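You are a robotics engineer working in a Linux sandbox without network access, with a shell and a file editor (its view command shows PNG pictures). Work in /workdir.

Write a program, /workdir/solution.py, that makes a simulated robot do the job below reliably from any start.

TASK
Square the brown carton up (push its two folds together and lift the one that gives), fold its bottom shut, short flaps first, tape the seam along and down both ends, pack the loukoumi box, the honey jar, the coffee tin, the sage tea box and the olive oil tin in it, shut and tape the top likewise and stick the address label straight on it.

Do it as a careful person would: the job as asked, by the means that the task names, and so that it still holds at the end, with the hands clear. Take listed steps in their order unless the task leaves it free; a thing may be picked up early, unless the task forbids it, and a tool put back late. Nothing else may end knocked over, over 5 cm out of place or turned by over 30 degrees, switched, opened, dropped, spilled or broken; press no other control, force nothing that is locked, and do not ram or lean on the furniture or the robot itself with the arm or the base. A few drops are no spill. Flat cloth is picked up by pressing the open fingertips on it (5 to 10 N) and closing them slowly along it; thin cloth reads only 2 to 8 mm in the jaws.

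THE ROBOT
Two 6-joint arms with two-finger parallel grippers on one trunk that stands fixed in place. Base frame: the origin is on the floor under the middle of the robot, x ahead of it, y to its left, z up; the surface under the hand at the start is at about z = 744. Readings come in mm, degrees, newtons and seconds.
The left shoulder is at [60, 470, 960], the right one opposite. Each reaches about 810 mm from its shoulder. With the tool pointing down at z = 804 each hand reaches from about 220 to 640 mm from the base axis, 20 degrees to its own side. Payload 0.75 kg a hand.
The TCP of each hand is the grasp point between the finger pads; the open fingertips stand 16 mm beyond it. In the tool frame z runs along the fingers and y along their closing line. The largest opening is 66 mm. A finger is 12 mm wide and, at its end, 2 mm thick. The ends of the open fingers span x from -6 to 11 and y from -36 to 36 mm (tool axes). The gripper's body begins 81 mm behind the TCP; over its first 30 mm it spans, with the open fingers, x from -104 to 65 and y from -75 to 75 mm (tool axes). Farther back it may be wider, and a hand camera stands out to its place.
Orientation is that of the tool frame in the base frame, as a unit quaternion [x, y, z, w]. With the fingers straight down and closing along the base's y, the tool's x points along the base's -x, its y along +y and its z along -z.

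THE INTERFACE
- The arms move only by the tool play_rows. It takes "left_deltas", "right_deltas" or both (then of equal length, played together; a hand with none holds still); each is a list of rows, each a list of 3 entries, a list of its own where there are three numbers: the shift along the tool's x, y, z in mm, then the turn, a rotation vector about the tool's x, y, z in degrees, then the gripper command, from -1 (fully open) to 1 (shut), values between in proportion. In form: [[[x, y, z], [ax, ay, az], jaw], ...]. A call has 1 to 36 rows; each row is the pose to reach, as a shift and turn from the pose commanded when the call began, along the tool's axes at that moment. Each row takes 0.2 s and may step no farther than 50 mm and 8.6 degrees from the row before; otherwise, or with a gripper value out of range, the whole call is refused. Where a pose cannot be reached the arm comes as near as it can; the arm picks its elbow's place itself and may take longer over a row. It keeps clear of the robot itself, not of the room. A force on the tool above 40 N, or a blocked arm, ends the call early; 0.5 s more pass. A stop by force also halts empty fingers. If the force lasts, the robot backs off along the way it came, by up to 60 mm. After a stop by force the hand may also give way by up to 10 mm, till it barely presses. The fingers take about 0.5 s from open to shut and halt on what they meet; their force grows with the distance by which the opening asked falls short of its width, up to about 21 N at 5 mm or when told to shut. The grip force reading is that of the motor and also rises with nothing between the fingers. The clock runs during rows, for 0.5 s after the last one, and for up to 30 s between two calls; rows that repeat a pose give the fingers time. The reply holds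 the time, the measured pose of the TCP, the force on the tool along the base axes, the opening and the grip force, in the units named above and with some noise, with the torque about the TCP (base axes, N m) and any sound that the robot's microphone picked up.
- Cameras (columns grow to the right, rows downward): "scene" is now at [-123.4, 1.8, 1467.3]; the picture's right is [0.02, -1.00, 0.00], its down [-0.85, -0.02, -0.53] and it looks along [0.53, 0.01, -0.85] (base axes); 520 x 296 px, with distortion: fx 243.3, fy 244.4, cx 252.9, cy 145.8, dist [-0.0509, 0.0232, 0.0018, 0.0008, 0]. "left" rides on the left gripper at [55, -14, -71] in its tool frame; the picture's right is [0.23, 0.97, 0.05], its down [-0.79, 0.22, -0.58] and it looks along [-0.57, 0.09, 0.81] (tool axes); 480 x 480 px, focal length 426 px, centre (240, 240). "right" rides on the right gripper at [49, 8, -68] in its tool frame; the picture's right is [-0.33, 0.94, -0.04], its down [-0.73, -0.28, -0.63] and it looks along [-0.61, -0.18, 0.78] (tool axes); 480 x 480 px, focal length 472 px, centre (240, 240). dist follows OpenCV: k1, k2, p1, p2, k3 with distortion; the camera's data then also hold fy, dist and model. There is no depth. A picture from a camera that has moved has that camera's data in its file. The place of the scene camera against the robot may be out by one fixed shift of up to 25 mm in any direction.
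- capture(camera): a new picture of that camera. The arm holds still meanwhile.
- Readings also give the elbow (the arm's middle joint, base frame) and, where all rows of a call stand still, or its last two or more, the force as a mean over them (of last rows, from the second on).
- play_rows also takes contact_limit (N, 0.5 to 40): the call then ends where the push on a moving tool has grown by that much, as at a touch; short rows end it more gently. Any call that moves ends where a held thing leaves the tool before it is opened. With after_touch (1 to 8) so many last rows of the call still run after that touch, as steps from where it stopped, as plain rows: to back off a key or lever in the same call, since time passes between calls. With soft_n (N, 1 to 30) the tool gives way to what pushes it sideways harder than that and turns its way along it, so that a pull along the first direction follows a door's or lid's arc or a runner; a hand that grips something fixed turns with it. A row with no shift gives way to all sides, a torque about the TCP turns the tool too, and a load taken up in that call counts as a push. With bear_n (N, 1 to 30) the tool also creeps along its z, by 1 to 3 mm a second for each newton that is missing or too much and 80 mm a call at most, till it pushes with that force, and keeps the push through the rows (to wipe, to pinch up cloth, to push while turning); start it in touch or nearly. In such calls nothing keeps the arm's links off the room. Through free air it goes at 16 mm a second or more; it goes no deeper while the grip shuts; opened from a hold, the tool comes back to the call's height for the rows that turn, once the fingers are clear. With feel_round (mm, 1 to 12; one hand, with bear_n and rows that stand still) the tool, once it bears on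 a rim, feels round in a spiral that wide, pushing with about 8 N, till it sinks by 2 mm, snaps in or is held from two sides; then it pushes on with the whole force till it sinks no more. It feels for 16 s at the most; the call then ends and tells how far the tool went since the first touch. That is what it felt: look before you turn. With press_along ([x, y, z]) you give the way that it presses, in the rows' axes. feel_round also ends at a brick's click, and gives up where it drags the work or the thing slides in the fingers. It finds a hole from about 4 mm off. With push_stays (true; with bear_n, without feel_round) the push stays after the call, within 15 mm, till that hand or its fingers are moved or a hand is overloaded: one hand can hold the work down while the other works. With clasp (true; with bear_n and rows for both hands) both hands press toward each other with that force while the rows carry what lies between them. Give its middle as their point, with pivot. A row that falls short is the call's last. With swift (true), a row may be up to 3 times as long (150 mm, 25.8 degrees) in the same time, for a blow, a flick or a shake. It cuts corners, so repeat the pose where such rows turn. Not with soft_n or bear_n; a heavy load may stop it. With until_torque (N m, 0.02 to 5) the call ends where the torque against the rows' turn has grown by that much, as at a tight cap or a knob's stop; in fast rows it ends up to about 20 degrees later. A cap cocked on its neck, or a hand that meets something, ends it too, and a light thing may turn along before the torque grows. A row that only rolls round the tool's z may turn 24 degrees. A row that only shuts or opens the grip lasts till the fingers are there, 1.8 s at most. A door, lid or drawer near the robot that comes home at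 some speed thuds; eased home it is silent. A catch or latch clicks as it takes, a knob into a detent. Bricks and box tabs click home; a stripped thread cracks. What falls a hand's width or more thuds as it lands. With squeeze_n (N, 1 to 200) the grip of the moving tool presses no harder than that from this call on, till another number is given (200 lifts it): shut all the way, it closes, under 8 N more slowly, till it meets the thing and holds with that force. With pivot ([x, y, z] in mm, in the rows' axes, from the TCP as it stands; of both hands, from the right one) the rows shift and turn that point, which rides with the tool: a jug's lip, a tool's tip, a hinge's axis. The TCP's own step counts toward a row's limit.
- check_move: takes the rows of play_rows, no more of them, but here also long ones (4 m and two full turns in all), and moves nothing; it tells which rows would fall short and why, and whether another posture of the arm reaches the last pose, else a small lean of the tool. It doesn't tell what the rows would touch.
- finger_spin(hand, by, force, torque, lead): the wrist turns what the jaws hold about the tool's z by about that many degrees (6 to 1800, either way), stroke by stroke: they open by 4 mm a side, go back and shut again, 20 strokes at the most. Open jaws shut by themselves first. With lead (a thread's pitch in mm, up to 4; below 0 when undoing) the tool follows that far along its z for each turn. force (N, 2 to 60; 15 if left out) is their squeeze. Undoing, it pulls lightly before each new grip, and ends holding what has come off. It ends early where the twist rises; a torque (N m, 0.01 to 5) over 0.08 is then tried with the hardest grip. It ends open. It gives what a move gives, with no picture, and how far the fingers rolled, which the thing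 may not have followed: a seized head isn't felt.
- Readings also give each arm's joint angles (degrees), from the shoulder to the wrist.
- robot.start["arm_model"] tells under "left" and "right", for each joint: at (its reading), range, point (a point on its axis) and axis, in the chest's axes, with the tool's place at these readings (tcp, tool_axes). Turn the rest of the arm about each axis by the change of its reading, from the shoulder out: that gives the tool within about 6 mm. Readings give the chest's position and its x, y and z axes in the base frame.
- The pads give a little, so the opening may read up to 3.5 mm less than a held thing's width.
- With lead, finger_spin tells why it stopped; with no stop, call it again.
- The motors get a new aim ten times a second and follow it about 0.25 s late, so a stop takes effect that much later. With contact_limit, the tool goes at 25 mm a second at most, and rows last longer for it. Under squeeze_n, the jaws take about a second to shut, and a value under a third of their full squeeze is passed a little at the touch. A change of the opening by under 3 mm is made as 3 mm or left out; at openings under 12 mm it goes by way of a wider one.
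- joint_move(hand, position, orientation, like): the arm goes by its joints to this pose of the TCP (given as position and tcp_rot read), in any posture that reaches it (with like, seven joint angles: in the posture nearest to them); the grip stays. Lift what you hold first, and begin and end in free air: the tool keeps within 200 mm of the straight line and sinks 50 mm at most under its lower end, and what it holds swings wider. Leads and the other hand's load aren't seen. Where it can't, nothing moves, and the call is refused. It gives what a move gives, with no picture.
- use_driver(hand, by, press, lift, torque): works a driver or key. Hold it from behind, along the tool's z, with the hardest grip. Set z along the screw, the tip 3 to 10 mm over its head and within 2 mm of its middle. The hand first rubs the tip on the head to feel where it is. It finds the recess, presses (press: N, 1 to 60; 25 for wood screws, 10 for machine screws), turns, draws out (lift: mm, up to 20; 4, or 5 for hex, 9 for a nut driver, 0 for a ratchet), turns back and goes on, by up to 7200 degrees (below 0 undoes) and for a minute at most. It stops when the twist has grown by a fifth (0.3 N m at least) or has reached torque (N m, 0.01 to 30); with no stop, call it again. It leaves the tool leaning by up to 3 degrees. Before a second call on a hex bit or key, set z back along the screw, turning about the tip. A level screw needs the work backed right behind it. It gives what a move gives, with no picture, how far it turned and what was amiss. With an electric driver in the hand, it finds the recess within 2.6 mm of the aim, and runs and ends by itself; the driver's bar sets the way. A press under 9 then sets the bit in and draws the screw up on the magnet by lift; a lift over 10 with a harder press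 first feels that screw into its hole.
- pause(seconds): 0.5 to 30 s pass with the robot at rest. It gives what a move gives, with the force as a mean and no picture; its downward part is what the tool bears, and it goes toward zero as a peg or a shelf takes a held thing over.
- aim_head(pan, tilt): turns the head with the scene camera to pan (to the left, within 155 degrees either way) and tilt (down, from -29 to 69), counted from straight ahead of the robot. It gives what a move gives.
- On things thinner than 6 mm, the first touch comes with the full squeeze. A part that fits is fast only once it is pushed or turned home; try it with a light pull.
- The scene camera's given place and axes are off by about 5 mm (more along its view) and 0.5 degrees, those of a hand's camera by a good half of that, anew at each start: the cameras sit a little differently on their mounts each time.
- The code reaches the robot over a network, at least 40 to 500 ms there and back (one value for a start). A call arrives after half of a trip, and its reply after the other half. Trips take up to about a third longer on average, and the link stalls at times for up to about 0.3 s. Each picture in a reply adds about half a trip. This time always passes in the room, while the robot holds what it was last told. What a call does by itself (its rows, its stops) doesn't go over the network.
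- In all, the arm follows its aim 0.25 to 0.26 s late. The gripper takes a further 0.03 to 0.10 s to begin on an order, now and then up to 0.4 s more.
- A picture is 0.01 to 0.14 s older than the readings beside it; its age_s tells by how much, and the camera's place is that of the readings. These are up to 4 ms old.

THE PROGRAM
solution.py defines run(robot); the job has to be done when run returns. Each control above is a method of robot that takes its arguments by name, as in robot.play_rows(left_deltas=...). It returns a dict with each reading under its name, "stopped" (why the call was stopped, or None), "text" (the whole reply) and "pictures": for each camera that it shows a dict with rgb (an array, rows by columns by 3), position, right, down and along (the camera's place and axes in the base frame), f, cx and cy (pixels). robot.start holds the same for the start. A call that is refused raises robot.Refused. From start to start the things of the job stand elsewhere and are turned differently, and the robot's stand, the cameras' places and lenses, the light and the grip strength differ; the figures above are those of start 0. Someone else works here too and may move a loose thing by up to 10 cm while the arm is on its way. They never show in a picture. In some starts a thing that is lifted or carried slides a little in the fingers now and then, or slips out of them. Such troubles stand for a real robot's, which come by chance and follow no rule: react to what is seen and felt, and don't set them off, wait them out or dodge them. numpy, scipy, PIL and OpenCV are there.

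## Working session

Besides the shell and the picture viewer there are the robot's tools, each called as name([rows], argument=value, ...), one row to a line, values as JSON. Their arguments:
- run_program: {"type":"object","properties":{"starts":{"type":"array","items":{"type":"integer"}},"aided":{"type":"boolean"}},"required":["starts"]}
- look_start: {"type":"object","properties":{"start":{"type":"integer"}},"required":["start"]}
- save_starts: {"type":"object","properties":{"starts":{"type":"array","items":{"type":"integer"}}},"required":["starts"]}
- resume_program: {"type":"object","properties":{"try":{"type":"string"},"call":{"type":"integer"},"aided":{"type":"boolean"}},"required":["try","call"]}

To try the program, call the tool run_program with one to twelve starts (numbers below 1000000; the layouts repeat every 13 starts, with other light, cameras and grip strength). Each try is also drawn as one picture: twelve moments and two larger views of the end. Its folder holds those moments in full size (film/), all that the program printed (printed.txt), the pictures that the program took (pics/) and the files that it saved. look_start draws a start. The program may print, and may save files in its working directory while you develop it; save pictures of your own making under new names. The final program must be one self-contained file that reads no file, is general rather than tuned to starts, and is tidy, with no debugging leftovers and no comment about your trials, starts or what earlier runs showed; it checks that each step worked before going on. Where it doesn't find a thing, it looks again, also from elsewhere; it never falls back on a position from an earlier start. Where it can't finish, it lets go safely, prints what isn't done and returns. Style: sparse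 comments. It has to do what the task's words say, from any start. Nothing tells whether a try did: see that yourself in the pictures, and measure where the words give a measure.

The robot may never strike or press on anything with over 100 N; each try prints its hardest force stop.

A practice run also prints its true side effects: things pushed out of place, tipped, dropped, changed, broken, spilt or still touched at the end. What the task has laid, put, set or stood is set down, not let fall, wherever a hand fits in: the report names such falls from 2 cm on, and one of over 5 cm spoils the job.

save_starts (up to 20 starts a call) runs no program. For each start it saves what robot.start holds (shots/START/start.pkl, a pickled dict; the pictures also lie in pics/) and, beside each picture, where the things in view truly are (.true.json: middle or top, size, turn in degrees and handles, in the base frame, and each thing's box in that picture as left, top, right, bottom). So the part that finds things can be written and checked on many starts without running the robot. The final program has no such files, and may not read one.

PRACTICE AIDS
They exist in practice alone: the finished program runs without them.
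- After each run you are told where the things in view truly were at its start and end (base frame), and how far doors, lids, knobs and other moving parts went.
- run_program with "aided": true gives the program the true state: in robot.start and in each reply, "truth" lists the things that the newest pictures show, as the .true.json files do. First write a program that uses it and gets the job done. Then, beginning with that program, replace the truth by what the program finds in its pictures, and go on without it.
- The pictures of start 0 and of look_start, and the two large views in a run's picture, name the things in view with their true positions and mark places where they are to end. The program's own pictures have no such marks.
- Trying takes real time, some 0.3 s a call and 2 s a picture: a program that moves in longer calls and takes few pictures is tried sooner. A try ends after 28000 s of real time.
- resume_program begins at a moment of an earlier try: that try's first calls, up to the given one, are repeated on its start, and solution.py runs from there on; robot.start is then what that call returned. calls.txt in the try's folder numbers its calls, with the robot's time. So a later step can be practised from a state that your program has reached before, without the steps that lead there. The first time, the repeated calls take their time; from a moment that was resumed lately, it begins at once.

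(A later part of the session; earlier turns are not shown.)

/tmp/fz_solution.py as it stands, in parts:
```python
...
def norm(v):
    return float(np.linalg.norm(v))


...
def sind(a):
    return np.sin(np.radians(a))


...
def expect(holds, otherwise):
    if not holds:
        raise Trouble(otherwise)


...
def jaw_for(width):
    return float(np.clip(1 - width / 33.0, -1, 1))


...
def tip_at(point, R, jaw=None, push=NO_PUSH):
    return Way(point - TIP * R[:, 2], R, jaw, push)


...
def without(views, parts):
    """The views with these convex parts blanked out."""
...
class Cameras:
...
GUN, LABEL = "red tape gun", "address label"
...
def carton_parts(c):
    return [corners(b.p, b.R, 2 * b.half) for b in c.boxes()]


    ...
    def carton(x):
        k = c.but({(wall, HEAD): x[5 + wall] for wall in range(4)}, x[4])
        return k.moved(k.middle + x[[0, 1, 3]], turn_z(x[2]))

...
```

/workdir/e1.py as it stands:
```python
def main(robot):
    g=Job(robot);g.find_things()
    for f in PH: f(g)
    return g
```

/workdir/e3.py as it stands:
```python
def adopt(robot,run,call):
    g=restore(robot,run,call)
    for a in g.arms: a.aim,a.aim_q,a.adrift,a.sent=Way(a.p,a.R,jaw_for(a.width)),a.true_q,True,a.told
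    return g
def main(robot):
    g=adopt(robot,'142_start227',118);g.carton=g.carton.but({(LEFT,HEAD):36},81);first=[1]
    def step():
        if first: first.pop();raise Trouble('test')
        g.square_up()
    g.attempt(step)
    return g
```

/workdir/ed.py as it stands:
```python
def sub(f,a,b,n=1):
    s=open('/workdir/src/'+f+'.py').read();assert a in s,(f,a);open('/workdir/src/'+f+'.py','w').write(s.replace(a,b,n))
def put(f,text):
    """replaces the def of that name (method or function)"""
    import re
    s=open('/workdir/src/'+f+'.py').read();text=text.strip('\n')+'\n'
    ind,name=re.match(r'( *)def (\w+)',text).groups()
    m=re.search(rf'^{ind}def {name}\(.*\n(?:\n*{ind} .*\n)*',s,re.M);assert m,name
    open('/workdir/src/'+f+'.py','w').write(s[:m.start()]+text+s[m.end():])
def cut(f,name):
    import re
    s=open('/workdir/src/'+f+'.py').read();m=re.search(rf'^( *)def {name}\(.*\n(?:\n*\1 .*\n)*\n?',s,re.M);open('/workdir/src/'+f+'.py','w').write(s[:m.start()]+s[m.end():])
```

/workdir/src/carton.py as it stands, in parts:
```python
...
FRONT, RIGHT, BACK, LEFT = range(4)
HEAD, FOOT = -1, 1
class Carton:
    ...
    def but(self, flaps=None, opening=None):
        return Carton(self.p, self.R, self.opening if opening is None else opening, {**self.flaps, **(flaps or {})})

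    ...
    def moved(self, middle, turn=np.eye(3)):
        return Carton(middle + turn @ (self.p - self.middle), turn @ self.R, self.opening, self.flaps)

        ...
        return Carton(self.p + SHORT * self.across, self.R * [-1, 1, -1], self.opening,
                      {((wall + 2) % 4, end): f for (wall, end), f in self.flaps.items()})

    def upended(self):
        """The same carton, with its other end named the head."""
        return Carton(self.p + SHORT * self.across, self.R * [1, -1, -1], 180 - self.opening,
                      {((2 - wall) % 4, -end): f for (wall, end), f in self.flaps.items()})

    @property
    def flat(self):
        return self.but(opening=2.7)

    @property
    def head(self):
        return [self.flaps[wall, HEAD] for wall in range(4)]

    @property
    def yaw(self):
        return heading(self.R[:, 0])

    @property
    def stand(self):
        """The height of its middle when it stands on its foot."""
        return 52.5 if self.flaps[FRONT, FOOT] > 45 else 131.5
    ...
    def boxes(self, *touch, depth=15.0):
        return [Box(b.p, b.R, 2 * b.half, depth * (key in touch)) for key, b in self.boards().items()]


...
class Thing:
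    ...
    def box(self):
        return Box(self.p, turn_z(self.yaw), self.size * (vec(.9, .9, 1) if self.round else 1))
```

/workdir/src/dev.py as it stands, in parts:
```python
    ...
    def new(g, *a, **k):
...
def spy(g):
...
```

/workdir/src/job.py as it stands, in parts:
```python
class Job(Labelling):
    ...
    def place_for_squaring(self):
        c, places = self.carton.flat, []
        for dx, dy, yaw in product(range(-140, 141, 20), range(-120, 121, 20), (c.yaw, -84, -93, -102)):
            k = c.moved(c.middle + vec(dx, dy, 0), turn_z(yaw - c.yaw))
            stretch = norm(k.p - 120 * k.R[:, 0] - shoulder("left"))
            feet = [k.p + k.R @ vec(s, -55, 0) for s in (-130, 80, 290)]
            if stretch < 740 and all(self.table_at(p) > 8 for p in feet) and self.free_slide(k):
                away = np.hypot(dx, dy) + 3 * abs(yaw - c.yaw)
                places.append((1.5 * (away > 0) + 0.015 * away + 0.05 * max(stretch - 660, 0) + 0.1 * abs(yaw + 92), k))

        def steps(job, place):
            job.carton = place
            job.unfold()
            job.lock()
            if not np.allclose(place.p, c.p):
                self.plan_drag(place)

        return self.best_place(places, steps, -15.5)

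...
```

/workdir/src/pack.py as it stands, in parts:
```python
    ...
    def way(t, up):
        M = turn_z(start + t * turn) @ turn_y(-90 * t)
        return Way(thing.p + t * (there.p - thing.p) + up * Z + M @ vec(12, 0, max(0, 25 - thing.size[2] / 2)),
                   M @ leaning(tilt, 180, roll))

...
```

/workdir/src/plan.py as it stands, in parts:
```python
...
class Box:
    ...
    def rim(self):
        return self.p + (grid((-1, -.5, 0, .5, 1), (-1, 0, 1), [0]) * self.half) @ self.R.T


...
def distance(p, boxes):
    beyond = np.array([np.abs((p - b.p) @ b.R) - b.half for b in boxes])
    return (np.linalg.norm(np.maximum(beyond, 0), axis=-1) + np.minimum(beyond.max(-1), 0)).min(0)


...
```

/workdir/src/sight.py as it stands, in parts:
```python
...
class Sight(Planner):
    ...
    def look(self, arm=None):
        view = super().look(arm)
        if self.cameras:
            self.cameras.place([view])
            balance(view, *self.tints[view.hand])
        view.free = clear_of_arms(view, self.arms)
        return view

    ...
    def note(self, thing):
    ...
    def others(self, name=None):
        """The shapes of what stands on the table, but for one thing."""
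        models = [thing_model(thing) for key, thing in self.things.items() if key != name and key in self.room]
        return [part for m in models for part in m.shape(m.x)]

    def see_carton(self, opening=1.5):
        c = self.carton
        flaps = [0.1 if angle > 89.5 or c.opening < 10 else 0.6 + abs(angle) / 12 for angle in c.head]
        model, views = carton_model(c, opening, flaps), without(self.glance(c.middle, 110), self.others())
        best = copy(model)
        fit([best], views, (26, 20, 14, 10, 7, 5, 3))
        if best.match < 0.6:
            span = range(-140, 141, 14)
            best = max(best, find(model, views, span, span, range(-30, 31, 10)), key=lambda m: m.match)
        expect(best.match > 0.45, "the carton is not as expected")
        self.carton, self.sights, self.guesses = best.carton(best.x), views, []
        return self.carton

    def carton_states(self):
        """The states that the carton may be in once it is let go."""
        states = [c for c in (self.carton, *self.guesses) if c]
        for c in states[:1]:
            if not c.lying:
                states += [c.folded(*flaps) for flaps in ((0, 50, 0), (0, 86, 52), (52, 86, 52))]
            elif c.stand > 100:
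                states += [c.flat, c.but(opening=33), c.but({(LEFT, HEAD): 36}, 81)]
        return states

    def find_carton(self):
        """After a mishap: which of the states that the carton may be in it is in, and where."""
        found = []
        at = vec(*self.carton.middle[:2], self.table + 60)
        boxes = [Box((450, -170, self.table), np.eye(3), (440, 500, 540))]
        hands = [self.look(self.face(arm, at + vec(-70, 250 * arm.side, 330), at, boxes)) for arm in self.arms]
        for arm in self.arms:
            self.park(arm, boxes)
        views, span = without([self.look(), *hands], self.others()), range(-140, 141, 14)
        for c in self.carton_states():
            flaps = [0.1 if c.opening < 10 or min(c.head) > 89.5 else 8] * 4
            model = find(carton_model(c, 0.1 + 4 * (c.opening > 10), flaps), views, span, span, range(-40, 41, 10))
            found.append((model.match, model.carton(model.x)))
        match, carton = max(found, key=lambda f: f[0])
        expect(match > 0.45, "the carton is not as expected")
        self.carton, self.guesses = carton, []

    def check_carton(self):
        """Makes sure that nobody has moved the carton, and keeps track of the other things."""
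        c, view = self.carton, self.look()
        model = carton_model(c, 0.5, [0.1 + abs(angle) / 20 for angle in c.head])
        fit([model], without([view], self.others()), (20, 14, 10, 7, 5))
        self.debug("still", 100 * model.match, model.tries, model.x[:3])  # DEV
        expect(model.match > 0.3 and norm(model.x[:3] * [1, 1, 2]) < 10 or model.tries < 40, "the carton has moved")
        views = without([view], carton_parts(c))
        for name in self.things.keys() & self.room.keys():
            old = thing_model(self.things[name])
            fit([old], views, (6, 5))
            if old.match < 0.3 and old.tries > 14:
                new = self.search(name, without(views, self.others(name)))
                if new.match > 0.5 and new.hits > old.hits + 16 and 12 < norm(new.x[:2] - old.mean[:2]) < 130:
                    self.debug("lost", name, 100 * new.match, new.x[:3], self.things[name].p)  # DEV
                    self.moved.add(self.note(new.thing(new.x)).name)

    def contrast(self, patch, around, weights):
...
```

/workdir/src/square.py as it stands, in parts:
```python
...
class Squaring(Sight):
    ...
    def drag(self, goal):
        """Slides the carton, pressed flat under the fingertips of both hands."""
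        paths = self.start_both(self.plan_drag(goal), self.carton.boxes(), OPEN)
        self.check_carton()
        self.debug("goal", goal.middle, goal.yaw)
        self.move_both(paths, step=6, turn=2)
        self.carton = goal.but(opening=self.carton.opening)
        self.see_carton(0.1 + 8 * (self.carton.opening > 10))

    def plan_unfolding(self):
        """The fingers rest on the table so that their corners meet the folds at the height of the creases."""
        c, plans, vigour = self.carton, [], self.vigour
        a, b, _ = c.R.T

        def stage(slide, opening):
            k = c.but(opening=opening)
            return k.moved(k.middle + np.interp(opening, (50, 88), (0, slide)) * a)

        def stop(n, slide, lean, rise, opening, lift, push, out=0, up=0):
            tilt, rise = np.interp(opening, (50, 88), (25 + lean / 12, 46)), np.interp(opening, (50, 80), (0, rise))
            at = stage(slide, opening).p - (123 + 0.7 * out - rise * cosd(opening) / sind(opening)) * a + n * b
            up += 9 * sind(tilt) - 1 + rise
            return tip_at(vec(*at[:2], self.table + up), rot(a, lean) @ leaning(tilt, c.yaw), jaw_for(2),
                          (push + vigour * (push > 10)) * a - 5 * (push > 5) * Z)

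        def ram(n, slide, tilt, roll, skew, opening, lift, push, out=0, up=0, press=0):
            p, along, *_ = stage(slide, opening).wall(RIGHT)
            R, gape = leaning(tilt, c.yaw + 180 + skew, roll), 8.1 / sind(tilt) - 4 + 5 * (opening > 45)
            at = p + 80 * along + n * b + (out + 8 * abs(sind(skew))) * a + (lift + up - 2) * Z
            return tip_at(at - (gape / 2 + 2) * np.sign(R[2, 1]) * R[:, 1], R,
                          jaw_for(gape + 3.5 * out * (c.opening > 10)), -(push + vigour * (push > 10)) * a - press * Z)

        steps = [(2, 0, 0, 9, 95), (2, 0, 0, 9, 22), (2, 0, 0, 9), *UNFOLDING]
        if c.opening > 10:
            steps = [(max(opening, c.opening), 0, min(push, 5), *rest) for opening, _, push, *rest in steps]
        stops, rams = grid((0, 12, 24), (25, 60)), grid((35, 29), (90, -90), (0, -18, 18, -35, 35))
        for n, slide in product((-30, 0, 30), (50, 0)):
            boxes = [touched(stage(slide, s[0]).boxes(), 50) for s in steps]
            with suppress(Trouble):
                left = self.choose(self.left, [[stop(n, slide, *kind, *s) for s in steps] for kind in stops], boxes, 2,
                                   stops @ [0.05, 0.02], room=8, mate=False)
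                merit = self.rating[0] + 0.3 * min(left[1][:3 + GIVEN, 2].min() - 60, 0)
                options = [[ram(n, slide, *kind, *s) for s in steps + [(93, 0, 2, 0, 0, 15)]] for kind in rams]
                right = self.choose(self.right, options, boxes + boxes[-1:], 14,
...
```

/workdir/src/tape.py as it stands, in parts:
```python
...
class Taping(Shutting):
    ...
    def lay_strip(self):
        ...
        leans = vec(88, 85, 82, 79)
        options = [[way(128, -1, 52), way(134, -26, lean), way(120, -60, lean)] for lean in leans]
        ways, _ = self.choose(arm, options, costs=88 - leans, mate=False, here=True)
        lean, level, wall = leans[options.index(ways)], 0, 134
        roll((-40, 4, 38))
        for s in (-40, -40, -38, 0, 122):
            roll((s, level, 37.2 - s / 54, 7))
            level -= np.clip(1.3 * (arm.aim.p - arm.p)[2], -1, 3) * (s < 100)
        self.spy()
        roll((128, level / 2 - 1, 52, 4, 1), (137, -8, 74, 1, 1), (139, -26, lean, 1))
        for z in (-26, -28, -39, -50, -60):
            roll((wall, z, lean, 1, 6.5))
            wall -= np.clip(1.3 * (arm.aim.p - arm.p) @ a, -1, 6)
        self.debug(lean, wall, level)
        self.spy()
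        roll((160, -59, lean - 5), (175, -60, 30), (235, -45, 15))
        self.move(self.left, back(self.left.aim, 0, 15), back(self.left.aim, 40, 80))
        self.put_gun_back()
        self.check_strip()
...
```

```bash
cd /workdir && ./lg last | grep -v -e ' pic ' | grep -v -E '^[0-9]+ [lr] p' | cut -c1-150
```

```text
118 PRINT Once more, as test.
== 118 let_go 226s
 chose l 0 of 1 score -1.4 gap 166.0 tilt 0 toward -180 [-2 -17 111 0 85 -2]
 chose r 0 of 1 score -0.4 gap 166.9 tilt 0 toward -180 [-2 -17 112 0 85 -2]
 chose l 56 of 270 score -6.8 gap 34.9 tilt 7 toward -116 [59 22 61 6 94 -26]
 chose r 60 of 270 score -7.7 gap 35.9 tilt 80 toward 51 [-29 -41 158 85 76 63]
 chose l 0 of 1 score -0.6 gap 166.0 tilt 0 toward -180 [-2 -17 111 0 85 -2]
 chose r 0 of 1 score -0.9 gap 32.4 tilt 0 toward -180 [-2 -17 112 0 85 -2]
 C 132 (339 -256 803) y-80 t0 o54 H[0 1 0 10] 0.05/554 0.77/600 err (-1 0 0) y-0.1 o-0 H[0 1 0 nan]
== 132 square_up 263s
== 132 drag 340s
 chose l 163 of 288 score -19.8 gap 1.6 tilt 40 toward -103 [43 31 77 41 57 102]
 chose r 15 of 288 score -1.2 gap 35.8 tilt 0 toward -163 [30 11 99 0 70 13]
 dbg still 67 209 0 0 0
 dbg goal 405 -168 741 -93
 C 141 (409 -123 749) y-93 t0 o8 H[0 3 0 3] 0.26/405 0.81/450 err (-1 0 0) y-0.3 o0 H[0 3 0 3]
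== 141 unfold 395s
 chose l 1 of 6 score -4.4 gap 7.7 tilt 46 toward -93 [31 41 91 65 44 -109]
 chose r 0 of 20 score -1.7 gap 16.9 tilt 35 toward 87 [26 20 102 42 48 3]
 dbg still 80 313 0 0 0
147 !! stopped in row 3 (left hand): the force on the tool passed its limit at 40 N (the readings are from after the stop); the commanded pose is now 
147 TROUBLE unfold a move ended early (stopped in row 3 (left hand): the force on the tool passed its limit at 40 N (the readings are from after the s
147 PRINT Once more, as a move ended early (stopped in row 3 (left hand): the force on the tool passed its limit at 40 N (the readings are from after 
== 147 let_go 408s
 chose l 0 of 1 score -0.7 gap 166.0 tilt 0 toward -180 [-2 -17 111 0 85 -2]
 chose r 0 of 1 score -0.5 gap 166.9 tilt 0 toward -180 [-2 -17 112 0 85 -2]
 chose l 8 of 270 score -2.2 gap 34.2 tilt 59 toward -32 [63 -1 111 -62 30 -80]
 chose r 33 of 270 score -8.0 gap 64.0 tilt 21 toward 170 [20 5 80 12 113 -42]
 chose l 0 of 1 score -0.8 gap 166.0 tilt 0 toward -180 [-2 -17 111 0 85 -2]
 chose r 0 of 1 score -0.4 gap 32.5 tilt 0 toward -180 [-2 -17 112 0 85 -2]
 C 165 (410 -124 749) y-93 t0 o8 H[6 9 -1 0] 0.86/606 0.87/609 err (0 0 0) y-0.3 o-0 H[nan 9 -1 nan]
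== 165 square_up 445s
== 165 unfold 448s
 chose l 1 of 6 score -3.0 gap 9.1 tilt 46 toward -93 [31 41 90 65 45 -109]
 chose r 0 of 20 score -1.7 gap 16.9 tilt 35 toward 87 [26 20 102 42 48 3]
 dbg still 78 317 0 0 0
170 !! stopped in row 3 (left hand): the force on the tool passed its limit at 40 N (the readings are from after the stop); the commanded pose is now 
170 TROUBLE unfold a move ended early (stopped in row 3 (left hand): the force on the tool passed its limit at 40 N (the readings are from after the s
170 PRINT Once more, as a move ended early (stopped in row 3 (left hand): the force on the tool passed its limit at 40 N (the readings are from after 
== 170 let_go 460s
 chose l 0 of 1 score -1.1 gap 166.0 tilt 0 toward -180 [-2 -17 111 0 85 -2]
 chose r 0 of 1 score -1.9 gap 166.9 tilt 0 toward -180 [-2 -17 112 0 85 -2]
 chose l 11 of 270 score -3.9 gap 33.8 tilt 75 toward -66 [45 -1 121 -58 -25 -142]
 chose r 32 of 270 score -8.2 gap 69.5 tilt 11 toward -159 [26 1 83 1 106 -55]
 chose l 0 of 1 score -8.5 gap 166.0 tilt 0 toward -180 [-2 -17 111 0 85 -2]
 chose r 0 of 1 score -2.4 gap 32.5 tilt 0 toward -180 [-2 -17 112 0 85 -2]
 C 188 (410 -124 749) y-93 t0 o8 H[-1 7 -1 0] 0.85/677 0.88/673 err (0 0 0) y-0.1 o-0 H[nan 7 -1 nan]
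== 188 square_up 498s
== 188 drag 503s
 chose l 209 of 288 score -5.0 gap 23.7 tilt 0 toward -120 [60 41 64 0 75 120]
 chose r 17 of 288 score -0.8 gap 35.8 tilt 0 toward -120 [32 18 104 0 58 -28]
 dbg still 76 223 1 -2 -1
 dbg goal 409 -145 741 -93
 C 195 (414 -148 749) y-94 t0 o8 H[-1 7 -1 0] 0.87/301 err (-1 0 0) y-0.3 o-0 H[-1 7 -1 -1]
== 195 unfold 528s
 chose l 1 of 6 score -7.4 gap 5.7 tilt 46 toward -94 [33 44 84 62 45 -104]
 chose r 0 of 20 score -1.9 gap 16.9 tilt 35 toward 86 [16 16 109 44 51 -7]
 dbg still 83 319 1 0 0
 dbg lost honey jar 75 448 104 0 388 80 764
 dbg table 233 230 214 201 201 200 200 60 47 27 15 12 11 11
 C 210 (424 -135 785) y-92 t0 o36 H[-1 4 -1 -1] 0.58/319 0.58/319 err (7 -6 -10) y2.1 o3 H[-1 4 nan -1]
 spy 212 (420 -111 818) y-96 t0 o90 H[nan 0 0 0] tips -125 26 -45 | 132 28 60 F 1 1 7 | -3 -4 4
 spy 214 (416 -82 814) y-94 t1 o67 H[nan 0 0 0] tips -138 36 39 | 160 26 59 F 12 -8 -5 | -4 -2 1
 C 217 (418 -82 812) y-93 t0 o68 H[0 1 0 0] 0.78/274 err (2 0 -3) y0.9 o0 H[nan 1 0 0]
== 217 lock 590s
 chose l 183 of 256 score -2.4 gap 11.0 tilt 68 toward -63 [50 20 136 -17 -45 52]
 spy 220 (364 -95 804) y-72 t0 o56 H[nan 0 0 1] tips -179 27 62 | 161 23 73 F 4 -7 -8 | -2 -1 2
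223 TROUBLE see_carton the carton is not as expected
 C 223 (419 -65 817) y-93 t0 o81 H[0 1 0 36] 0.06/369 0.55/369 err (48 51 37) y-20.7 o49 H[nan nan 0 35]
223 PRINT Once more, as the carton is not as expected.
== 223 let_go 618s
 chose l 0 of 1 score -4.0 gap 166.0 tilt 0 toward -180 [-2 -17 111 0 85 -2]
 chose r 0 of 1 score -4.8 gap 166.9 tilt 0 toward -180 [-2 -17 112 0 85 -2]
 chose l 17 of 270 score -0.9 gap 64.0 tilt 42 toward -133 [32 21 72 42 95 -0]
 chose r 28 of 270 score -8.8 gap 65.3 tilt 40 toward 3 [48 -17 111 -32 60 -89]
 chose l 0 of 1 score -4.9 gap 166.0 tilt 0 toward -180 [-2 -17 111 0 85 -2]
 chose r 0 of 1 score -1.1 gap 32.4 tilt 0 toward -180 [-2 -17 112 0 85 -2]
 C 235 (370 -116 780) y-72 t0 o32 H[4 1 0 1] 0.29/536 0.87/635 err (-1 0 1) y0.2 o0 H[nan 1 0 nan]
== 235 square_up 640s
== 235 drag 686s
 chose l 46 of 288 score -8.3 gap 19.5 tilt 20 toward -51 [56 53 35 -2 72 5]
 chose r 0 of 288 score -1.2 gap 35.8 tilt 0 toward -21 [22 9 107 0 63 43]
 dbg still 77 240 0 -1 0
 dbg goal 414 -207 741 -93
 C 243 (421 -209 750) y-96 t0 o9 H[3 2 -1 1] 0.84/389 err (-2 0 1) y0.1 o1 H[nan 2 -1 1]
== 243 unfold 730s
 chose l 3 of 6 score -4.0 gap 13.8 tilt 47 toward -84 [44 41 91 75 30 -119]
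 chose r 0 of 20 score -4.1 gap 6.5 tilt 35 toward 84 [10 4 125 46 50 -15]
 dbg still 78 302 0 0 0
 dbg table 43 27 33 22 5 5 4 4 57 39 21 13 9 8 8
 C 259 (422 -195 793) y-95 t0 o44 H[2 2 -1 0] 0.75/290 err (0 -1 0) y0.1 o-0 H[2 2 -1 0]
 spy 261 (424 -177 818) y-95 t0 o96 H[0 0 0 0] tips -120 -30 -56 | 125 -33 63 F 2 0 2 | -1 -2 4
 spy 263 (432 -142 810) y-98 t0 o66 H[0 0 0 0] tips -127 -40 22 | 160 -30 71 F 7 -9 -6 | -1 0 3
 C 266 (432 -142 811) y-98 t0 o66 H[0 1 0 0] 0.81/259 err (1 0 0) y-0.2 o-0 H[0 1 0 0]
== 266 lock 779s
 chose l 179 of 256 score -2.0 gap 9.0 tilt 68 toward -68 [49 26 122 -29 -39 -119]
268 !! stopped in row 19 (left hand): the force on the tool passed its limit at 40 N (the readings are from after the stop); the commanded pose is now
268 TROUBLE lock a move ended early (stopped in row 19 (left hand): the force on the tool passed its limit at 40 N (the readings are from after the st
268 PRINT Once more, as a move ended early (stopped in row 19 (left hand): the force on the tool passed its limit at 40 N (the readings are from after
== 268 let_go 792s
 chose l 0 of 1 score -7.2 gap 166.0 tilt 0 toward -180 [-2 -17 111 0 85 -2]
 chose r 0 of 1 score -2.9 gap 166.9 tilt 0 toward -180 [-2 -17 112 0 85 -2]
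 chose l 56 of 270 score -6.9 gap 36.2 tilt 7 toward -112 [51 24 57 6 96 -33]
 chose r 29 of 270 score -8.9 gap 65.7 tilt 29 toward -10 [33 -18 107 -21 70 -93]
 chose l 0 of 1 score -3.0 gap 166.0 tilt 0 toward -180 [-2 -17 111 0 85 -2]
 chose r 0 of 1 score -1.0 gap 32.4 tilt 0 toward -180 [-2 -17 112 0 85 -2]
 C 284 (452 -188 784) y-91 t0 o36 H[-1 2 -2 2] 0.16/601 0.90/587 err (-1 0 0) y0.3 o-0 H[nan 2 -2 nan]
== 284 square_up 829s
== 284 drag 884s
 chose l 238 of 288 score -5.1 gap 34.1 tilt 20 toward -32 [67 36 66 -13 63 40]
 chose r 15 of 288 score -1.4 gap 34.4 tilt 0 toward -152 [24 9 107 0 64 -4]
 dbg still 87 207 1 0 0
 dbg lost honey jar 66 454 125 0 448 104 765
 dbg goal 412 -203 741 -93
 C 292 (408 -202 751) y-93 t0 o10 H[-1 5 -2 2] 0.26/391 0.85/401 err (-1 0 0) y-0.5 o0 H[-1 5 -2 2]
== 292 drag 928s
 chose l 44 of 288 score -2.5 gap 33.0 tilt 20 toward -60 [54 43 61 2 56 -7]
 chose r 17 of 288 score -0.7 gap 35.8 tilt 0 toward -120 [27 15 108 0 57 -33]
 dbg still 77 263 1 0 0
 dbg goal 408 -183 741 -93
 C 300 (409 -180 751) y-92 t0 o10 H[-1 5 -2 2] 0.88/472 err (-2 0 1) y-0.4 o1 H[-1 5 -2 2]
== 300 unfold 948s
 chose l 0 of 6 score -4.4 gap 17.8 tilt 46 toward -92 [41 43 96 78 35 -116]
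 chose r 10 of 20 score -3.9 gap 10.1 tilt 29 toward 88 [25 8 117 36 47 4]
 dbg still 81 323 1 -1 0
 dbg table 63 46 6 -3 -4 -6 -6 -6 53 37 18 14 12 11 11
 C 316 (409 -165 793) y-92 t0 o44 H[0 2 -2 2] 0.85/272 err (1 0 0) y-0.1 o-0 H[0 2 -2 0]
 spy 318 (410 -150 817) y-92 t0 o95 H[0 0 0 3] tips -121 -29 -54 | 128 -32 64 F 2 -1 3 | -3 -3 3
 spy 320 (414 -122 816) y-94 t1 o72 H[0 0 0 3] tips -137 -37 19 | 157 -31 60 F 8 -8 -6 | -2 -2 2
 C 323 (416 -122 814) y-94 t0 o72 H[0 1 0 1] 0.79/269 err (2 -1 -3) y0.5 o0 H[0 1 0 -3]
== 323 lock 997s
 chose l 137 of 256 score -2.2 gap 16.8 tilt 82 toward -79 [44 33 127 -38 -66 -32]
 spy 326 (421 -117 812) y-96 t0 o69 H[0 0 0 7] tips -149 -106 54 | 161 -31 68 F 4 -6 -9 | -2 0 1
 C 330 (413 -151 787) y-96 t0 o38 H[1 1 0 17] 0.35/356 0.61/475 err (-4 0 1) y0.4 o2 H[3 1 -1 13]
330 TROUBLE lock the carton does not stay square
FAIL attempt > step > square_up > lock > expect <run_path>.Trouble: the carton does not stay square
```

```bash
cd /workdir && grep -n 'opening [<>] 10' src/*.py | cut -c1-170; cat > x.py <<'E'
from ed import *
sub('carton','''    @property
    def flat(self):
        return self.but(opening=2.7)
''','''    @property
    def flat(self):
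        return self.but(opening=2.7)

    @property
    def ajar(self):
        return self.opening > 4.5
''')
sub('square','8 * (self.carton.opening > 10)','8 * self.carton.ajar')
sub('square','''        """The fingers rest on the table so that their corners meet the folds at the height of the creases."""''',
'''        """The fingers rest on the table so that their corners meet the folds at the height of the creases.

        A right fold that is in the air already is cradled between the fingers instead."""''')
sub('square','''            return tip_at(at - (gape / 2 + 2) * np.sign(R[2, 1]) * R[:, 1], R,
                          jaw_for(gape + 3.5 * out * (c.opening > 10)), -(push + vigour * (push > 10)) * a - press * Z)
''','''            if c.ajar and opening > 2:
                at, gape = at + 10 * Z - (17 / np.tan(np.radians(tilt)) - 5) * a, 17 / sind(tilt) - 4
            return tip_at(at - (gape / 2 + 2) * np.sign(R[2, 1]) * R[:, 1], R, jaw_for(gape),
                          -(push + vigour * (push > 10)) * a - press * Z)
''')
sub('square','''        if c.opening > 10:
            steps = [(max(opening, c.opening), 0, min(push, 5), *rest) for opening, _, push, *rest in steps]
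''','''        if c.ajar:
            steps[3:] = [(c.opening, 0, 0, 32), *[(max(k, c.opening), 0, min(push, 3)) for k, _, push in steps[4:]]]
''')
sub('square','(123 + 0.7 * out - rise','(123 + 6.3 * (out > 0) - rise')
sub('square','''        self.spy()
        self.see_carton(4)
''','''        self.spy()
        expect(self.see_carton(4).opening > 78, "the carton has slipped from the right hand")
''')
sub('sight','angle > 89.5 or c.opening < 10','angle > 89.5 or not c.ajar')
sub('sight','[0.1 if c.opening < 10 or min(c.head) > 89.5 else 8] * 4','[8 if c.ajar and min(c.head) < 89.5 else 0.1] * 4')
sub('sight','4 * (c.opening > 10), flaps','4 * c.ajar, flaps')
sub('sight','[c.flat, c.but(opening=33), c.but({(LEFT, HEAD): 36}, 81)]','[c.flat, c.but(opening=15), c.but(opening=40), c.but({(LEFT, HEAD): 36}, 81)]')
sub('sight','''        views, span = without([self.look(), *hands], self.others()), range(-140, 141, 14)
''','''        view = self.look()
        views, span = without([view, *hands], self.others()), range(-140, 141, 14)
''')
sub('sight','''        self.carton, self.guesses = carton, []
''','''        self.carton, self.guesses = carton, []
        self.track_things(view)
''')
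sub('sight','''"""Makes sure that nobody has moved the carton, and keeps track of the other things."""''','''"""Makes sure that nobody has moved the carton or put something in the hands' way."""''')
sub('sight','''        views = without([view], carton_parts(c))
        for name''','''        for thing in self.track_things(view):
            expect(all(norm(thing.p - arm.p) > 260 for arm in self.arms), f"the {thing.name} has moved")

    def track_things(self, view):
        """Notes the things that have been moved, and gives them."""
        views, found = without([view], carton_parts(self.carton)), []
        for name''')
sub('sight','''                    self.moved.add(self.note(new.thing(new.x)).name)
''','''                    found.append(self.note(new.thing(new.x)))
                    self.moved.add(name)
        return found
''')
E
python3 x.py; grep -n 'opening [<>] 10' src/*.py | cut -c1-170; ./mk e3.py; awk 'length>120' src/{sight,square,pack,tape,job}.py; grep -h 'dbg lost' runs/1[12]*/log.txt | head -30
```

```text
src/sight.py:178:        flaps = [0.1 if angle > 89.5 or c.opening < 10 else 0.6 + abs(angle) / 12 for angle in c.head]
src/sight.py:209:            flaps = [0.1 if c.opening < 10 or min(c.head) > 89.5 else 8] * 4
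src/sight.py:210:            model = find(carton_model(c, 0.1 + 4 * (c.opening > 10), flaps), views, span, span, range(-40, 41, 10))
src/square.py:36:        self.see_carton(0.1 + 8 * (self.carton.opening > 10))
src/square.py:59:                          jaw_for(gape + 3.5 * out * (c.opening > 10)), -(push + vigour * (push > 10)) * a - press * Z)
src/square.py:62:        if c.opening > 10:
   dbg lost honey jar 62 573 69 0 488 51 776
```

resume_program(try="140_start227", call=93, aided=true)

```text
start 227: the program ran to its end; ended at 507 s after 65 calls; force stops 0; side effects: none; picture: runs/144_start227/film.png
truly, at the start (base frame, mm): loukoumi box middle [293.0, 139.0, 747.0], turned 126.0 degrees; brown carton inside top [270.0, -165.0, 815.0], turned -110.0 degrees; honey jar middle [382.0, 77.0, 762.0], turned 154.0 degrees; coffee tin middle [436.0, 216.0, 765.0], turned 58.0 degrees; sage tea box middle [415.0, 337.0, 764.0], turned 27.0 degrees; olive oil tin middle [314.0, 350.0, 765.0], turned -105.0 degrees; address label middle [579.0, 48.0, 806.0], turned -64.0 degrees; brown carton left wall middle [326.0, -142.0, 740.0], turned to 2.0 degrees (shut 90.0, open 0.0); brown carton left bottom flap middle [244.0, -113.0, 740.0], turned to 0.0 degrees (shut 90.0, open 0.0); brown carton left top flap middle [408.0, -172.0, 740.0], turned to 0.0 degrees (shut 90.0, open 0.0); label feeder middle [602.0, 59.0, 769.0], turned -64.0 degrees; brown carton front top flap middle [398.0, -211.0, 733.0], turned to 0.0 degrees (shut 90.0, open 0.0); brown carton back wall middle [258.0, -330.0, 742.0], turned to 178.0 degrees (shut 90.0, open 0.0); brown carton back bottom flap middle [172.0, -299.0, 742.0], turned to 0.0 degrees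 (shut 90.0, open 0.0); brown carton back top flap middle [344.0, -361.0, 742.0], turned to 0.0 degrees (shut 90.0, open 0.0)
truly, at the end (base frame, mm): brown carton middle [414.0, -78.0, 734.0], turned -100.0 degrees; loukoumi box middle [293.0, 139.0, 747.0], turned 126.0 degrees; honey jar middle [443.0, 100.0, 762.0], turned 98.0 degrees; coffee tin middle [436.0, 216.0, 765.0], turned 58.0 degrees; sage tea box middle [415.0, 337.0, 764.0], turned 27.0 degrees; olive oil tin middle [314.0, 350.0, 765.0], turned -105.0 degrees; address label middle [585.0, 54.0, 825.0], turned -64.0 degrees; brown carton left bottom flap middle [349.0, 25.0, 814.0], turned to 29.5 degrees (shut 90.0, open 0.0); brown carton left wall middle [433.0, 31.0, 816.0], turned to 81.5 degrees (shut 90.0, open 0.0); brown carton front bottom flap middle [324.0, -62.0, 734.0], turned to -2.2 degrees (shut 90.0, open 0.0); brown carton right wall middle [392.0, -210.0, 815.0], turned to 81.5 degrees (shut 90.0, open 0.0); brown carton back bottom flap middle [322.0, -86.0, 898.0], turned to -1.3 degrees (shut 90.0, open 0.0); brown carton right bottom flap middle [306.0, -195.0, 816.0], turned to -0.0 degrees (shut 90.0, open 0.0); brown carton back wall middle [412.0, -101.0, 896.0], turned to 98.5 degrees (shut 90.0, open 0.0); brown carton right top flap middle [478.0, -224.0, 814.0], turned to -0.0 degrees (shut 90.0, open 0.0); brown carton back top flap middle [502.0, -116.0, 895.0], turned to 0.1 degrees (shut 90.0, open 0.0)
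truly, parts that move: brown carton left wall turns from 90 (shut) to 0 (open) degrees: 2 at the start, 2 to 93.8 on the way, 81.5 at the end; brown carton left bottom flap turns from 90 (shut) to 0 (open) degrees: 0 at the start, 0 to 29.6 on the way, 29.5 at the end; brown carton left top flap turns from 90 (shut) to 0 (open) degrees: 0 at the start, 0 to 1.6 on the way, 1.6 at the end; brown carton front top flap turns from 90 (shut) to 0 (open) degrees: 0 at the start, 0 to 1.2 on the way, 0 at the end; brown carton back wall turns from 90 (shut) to 0 (open) degrees: 178 at the start, 86.2 to 178 on the way, 98.5 at the end; brown carton back bottom flap turns from 90 (shut) to 0 (open) degrees: 0 at the start, -1.3 to 0.1 on the way, -1.3 at the end; brown carton back top flap turns from 90 (shut) to 0 (open) degrees: 0 at the start, 0 to 0.1 on the way, 0.1 at the end; brown carton right wall turns from 90 (shut) to 0 (open) degrees: 54.5 at the start, 2 to 93.8 on the way, 81.5 at the end
```

```bash
cd /workdir && ./lg last | grep -v -e ' pic ' -e 'chose' | grep -v -E '^[0-9]+ [lr] p' | cut -c1-150
```

```text
118 PRINT Once more, as test.
== 118 let_go 5s
 C 132 (339 -256 803) y-80 t0 o54 H[0 1 0 11] 0.05/564 0.94/66 err (-1 0 0) y-0.2 o-0 H[0 1 0 nan]
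== 132 square_up 33s
== 132 drag 110s
 dbg still 68 211 0 0 1
 dbg goal 405 -168 741 -93
140 TROUBLE see_carton the carton is not as expected
 C 140 (406 -135 803) y-93 t0 o54 H[0 1 0 11] 0.23/326 0.40/337 err (-3 -15 54) y-0.8 o46 H[nan 1 0 11]
140 PRINT Once more, as the carton is not as expected.
== 140 let_go 170s
 dbg lost honey jar 81 449 102 0 388 80 764
 C 153 (409 -120 749) y-92 t0 o8 H[3 9 -1 -1] 0.20/563 0.94/59 err (-1 0 0) y-0.2 o-0 H[nan 9 -1 nan]
== 153 square_up 204s
== 153 unfold 206s
 dbg still 79 332 0 -1 -1
 dbg table 58 26 8 -2 -3 -6 -6 -6 72 52 34 12 9 7 7
 C 169 (407 -108 788) y-92 t0 o39 H[3 4 -1 -1] 0.85/285 err (-2 -1 1) y0.3 o0 H[3 4 -1 -2]
 spy 171 (408 -89 817) y-92 t0 o94 H[0 0 0 0] tips -122 -24 -54 | 108 -31 75 F 1 0 4 | -4 -3 12
 spy 173 (408 -89 817) y-92 t0 o94 H[nan 0 0 0] tips -165 -25 16 | 108 -31 75 F 8 -8 -7 | -5 -3 11
 C 176 (408 -88 817) y-91 t0 o93 H[1 1 0 1] 0.76/335 err (0 0 0) y0.1 o-0 H[nan 1 0 0]
== 176 lock 263s
 spy 179 (422 -95 817) y-98 t0 o94 H[0 0 -1 30] tips -153 -128 8 | 108 -30 75 F 3 -5 -10 | -3 -3 11
 C 183 (420 -85 817) y-99 t0 o81 H[1 1 0 37] 0.80/423 err (-1 1 -1) y-0.0 o-0 H[3 1 1 7]
== 183 end 298s
```

```bash
cd /workdir && cat > x.py <<'E'
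from ed import *
sub('square','''        self.carton = goal.but(opening=self.carton.opening)
        self.see_carton(0.1 + 8 * self.carton.ajar)''','''        self.carton = goal.but(opening=min(self.carton.opening, 9))
        self.see_carton(0.1 + 3 * self.carton.ajar)''')
sub('job','''        c, places = self.carton.flat, []
''','''        c, places = self.carton.flat, []
        under_label = self.things[LABEL].box().rim() * [1, 1, 0] + c.p * Z
''')
sub('job','''                places.append((1.5 * (away > 0) + 0.015 * away + 0.05 * max(stretch - 660, 0) + 0.1 * abs(yaw + 92), k))
''','''                cost = 1.5 * (away > 0) + 0.015 * away + 0.05 * max(stretch - 660, 0) + 0.1 * abs(yaw + 92)
                places.append((cost + 10 * (distance(under_label, k.boxes()).min() < 6), k))
''')
E
python3 x.py; ./mk e1.py && ./fuzz 42 43
```

```text
(no output)
```

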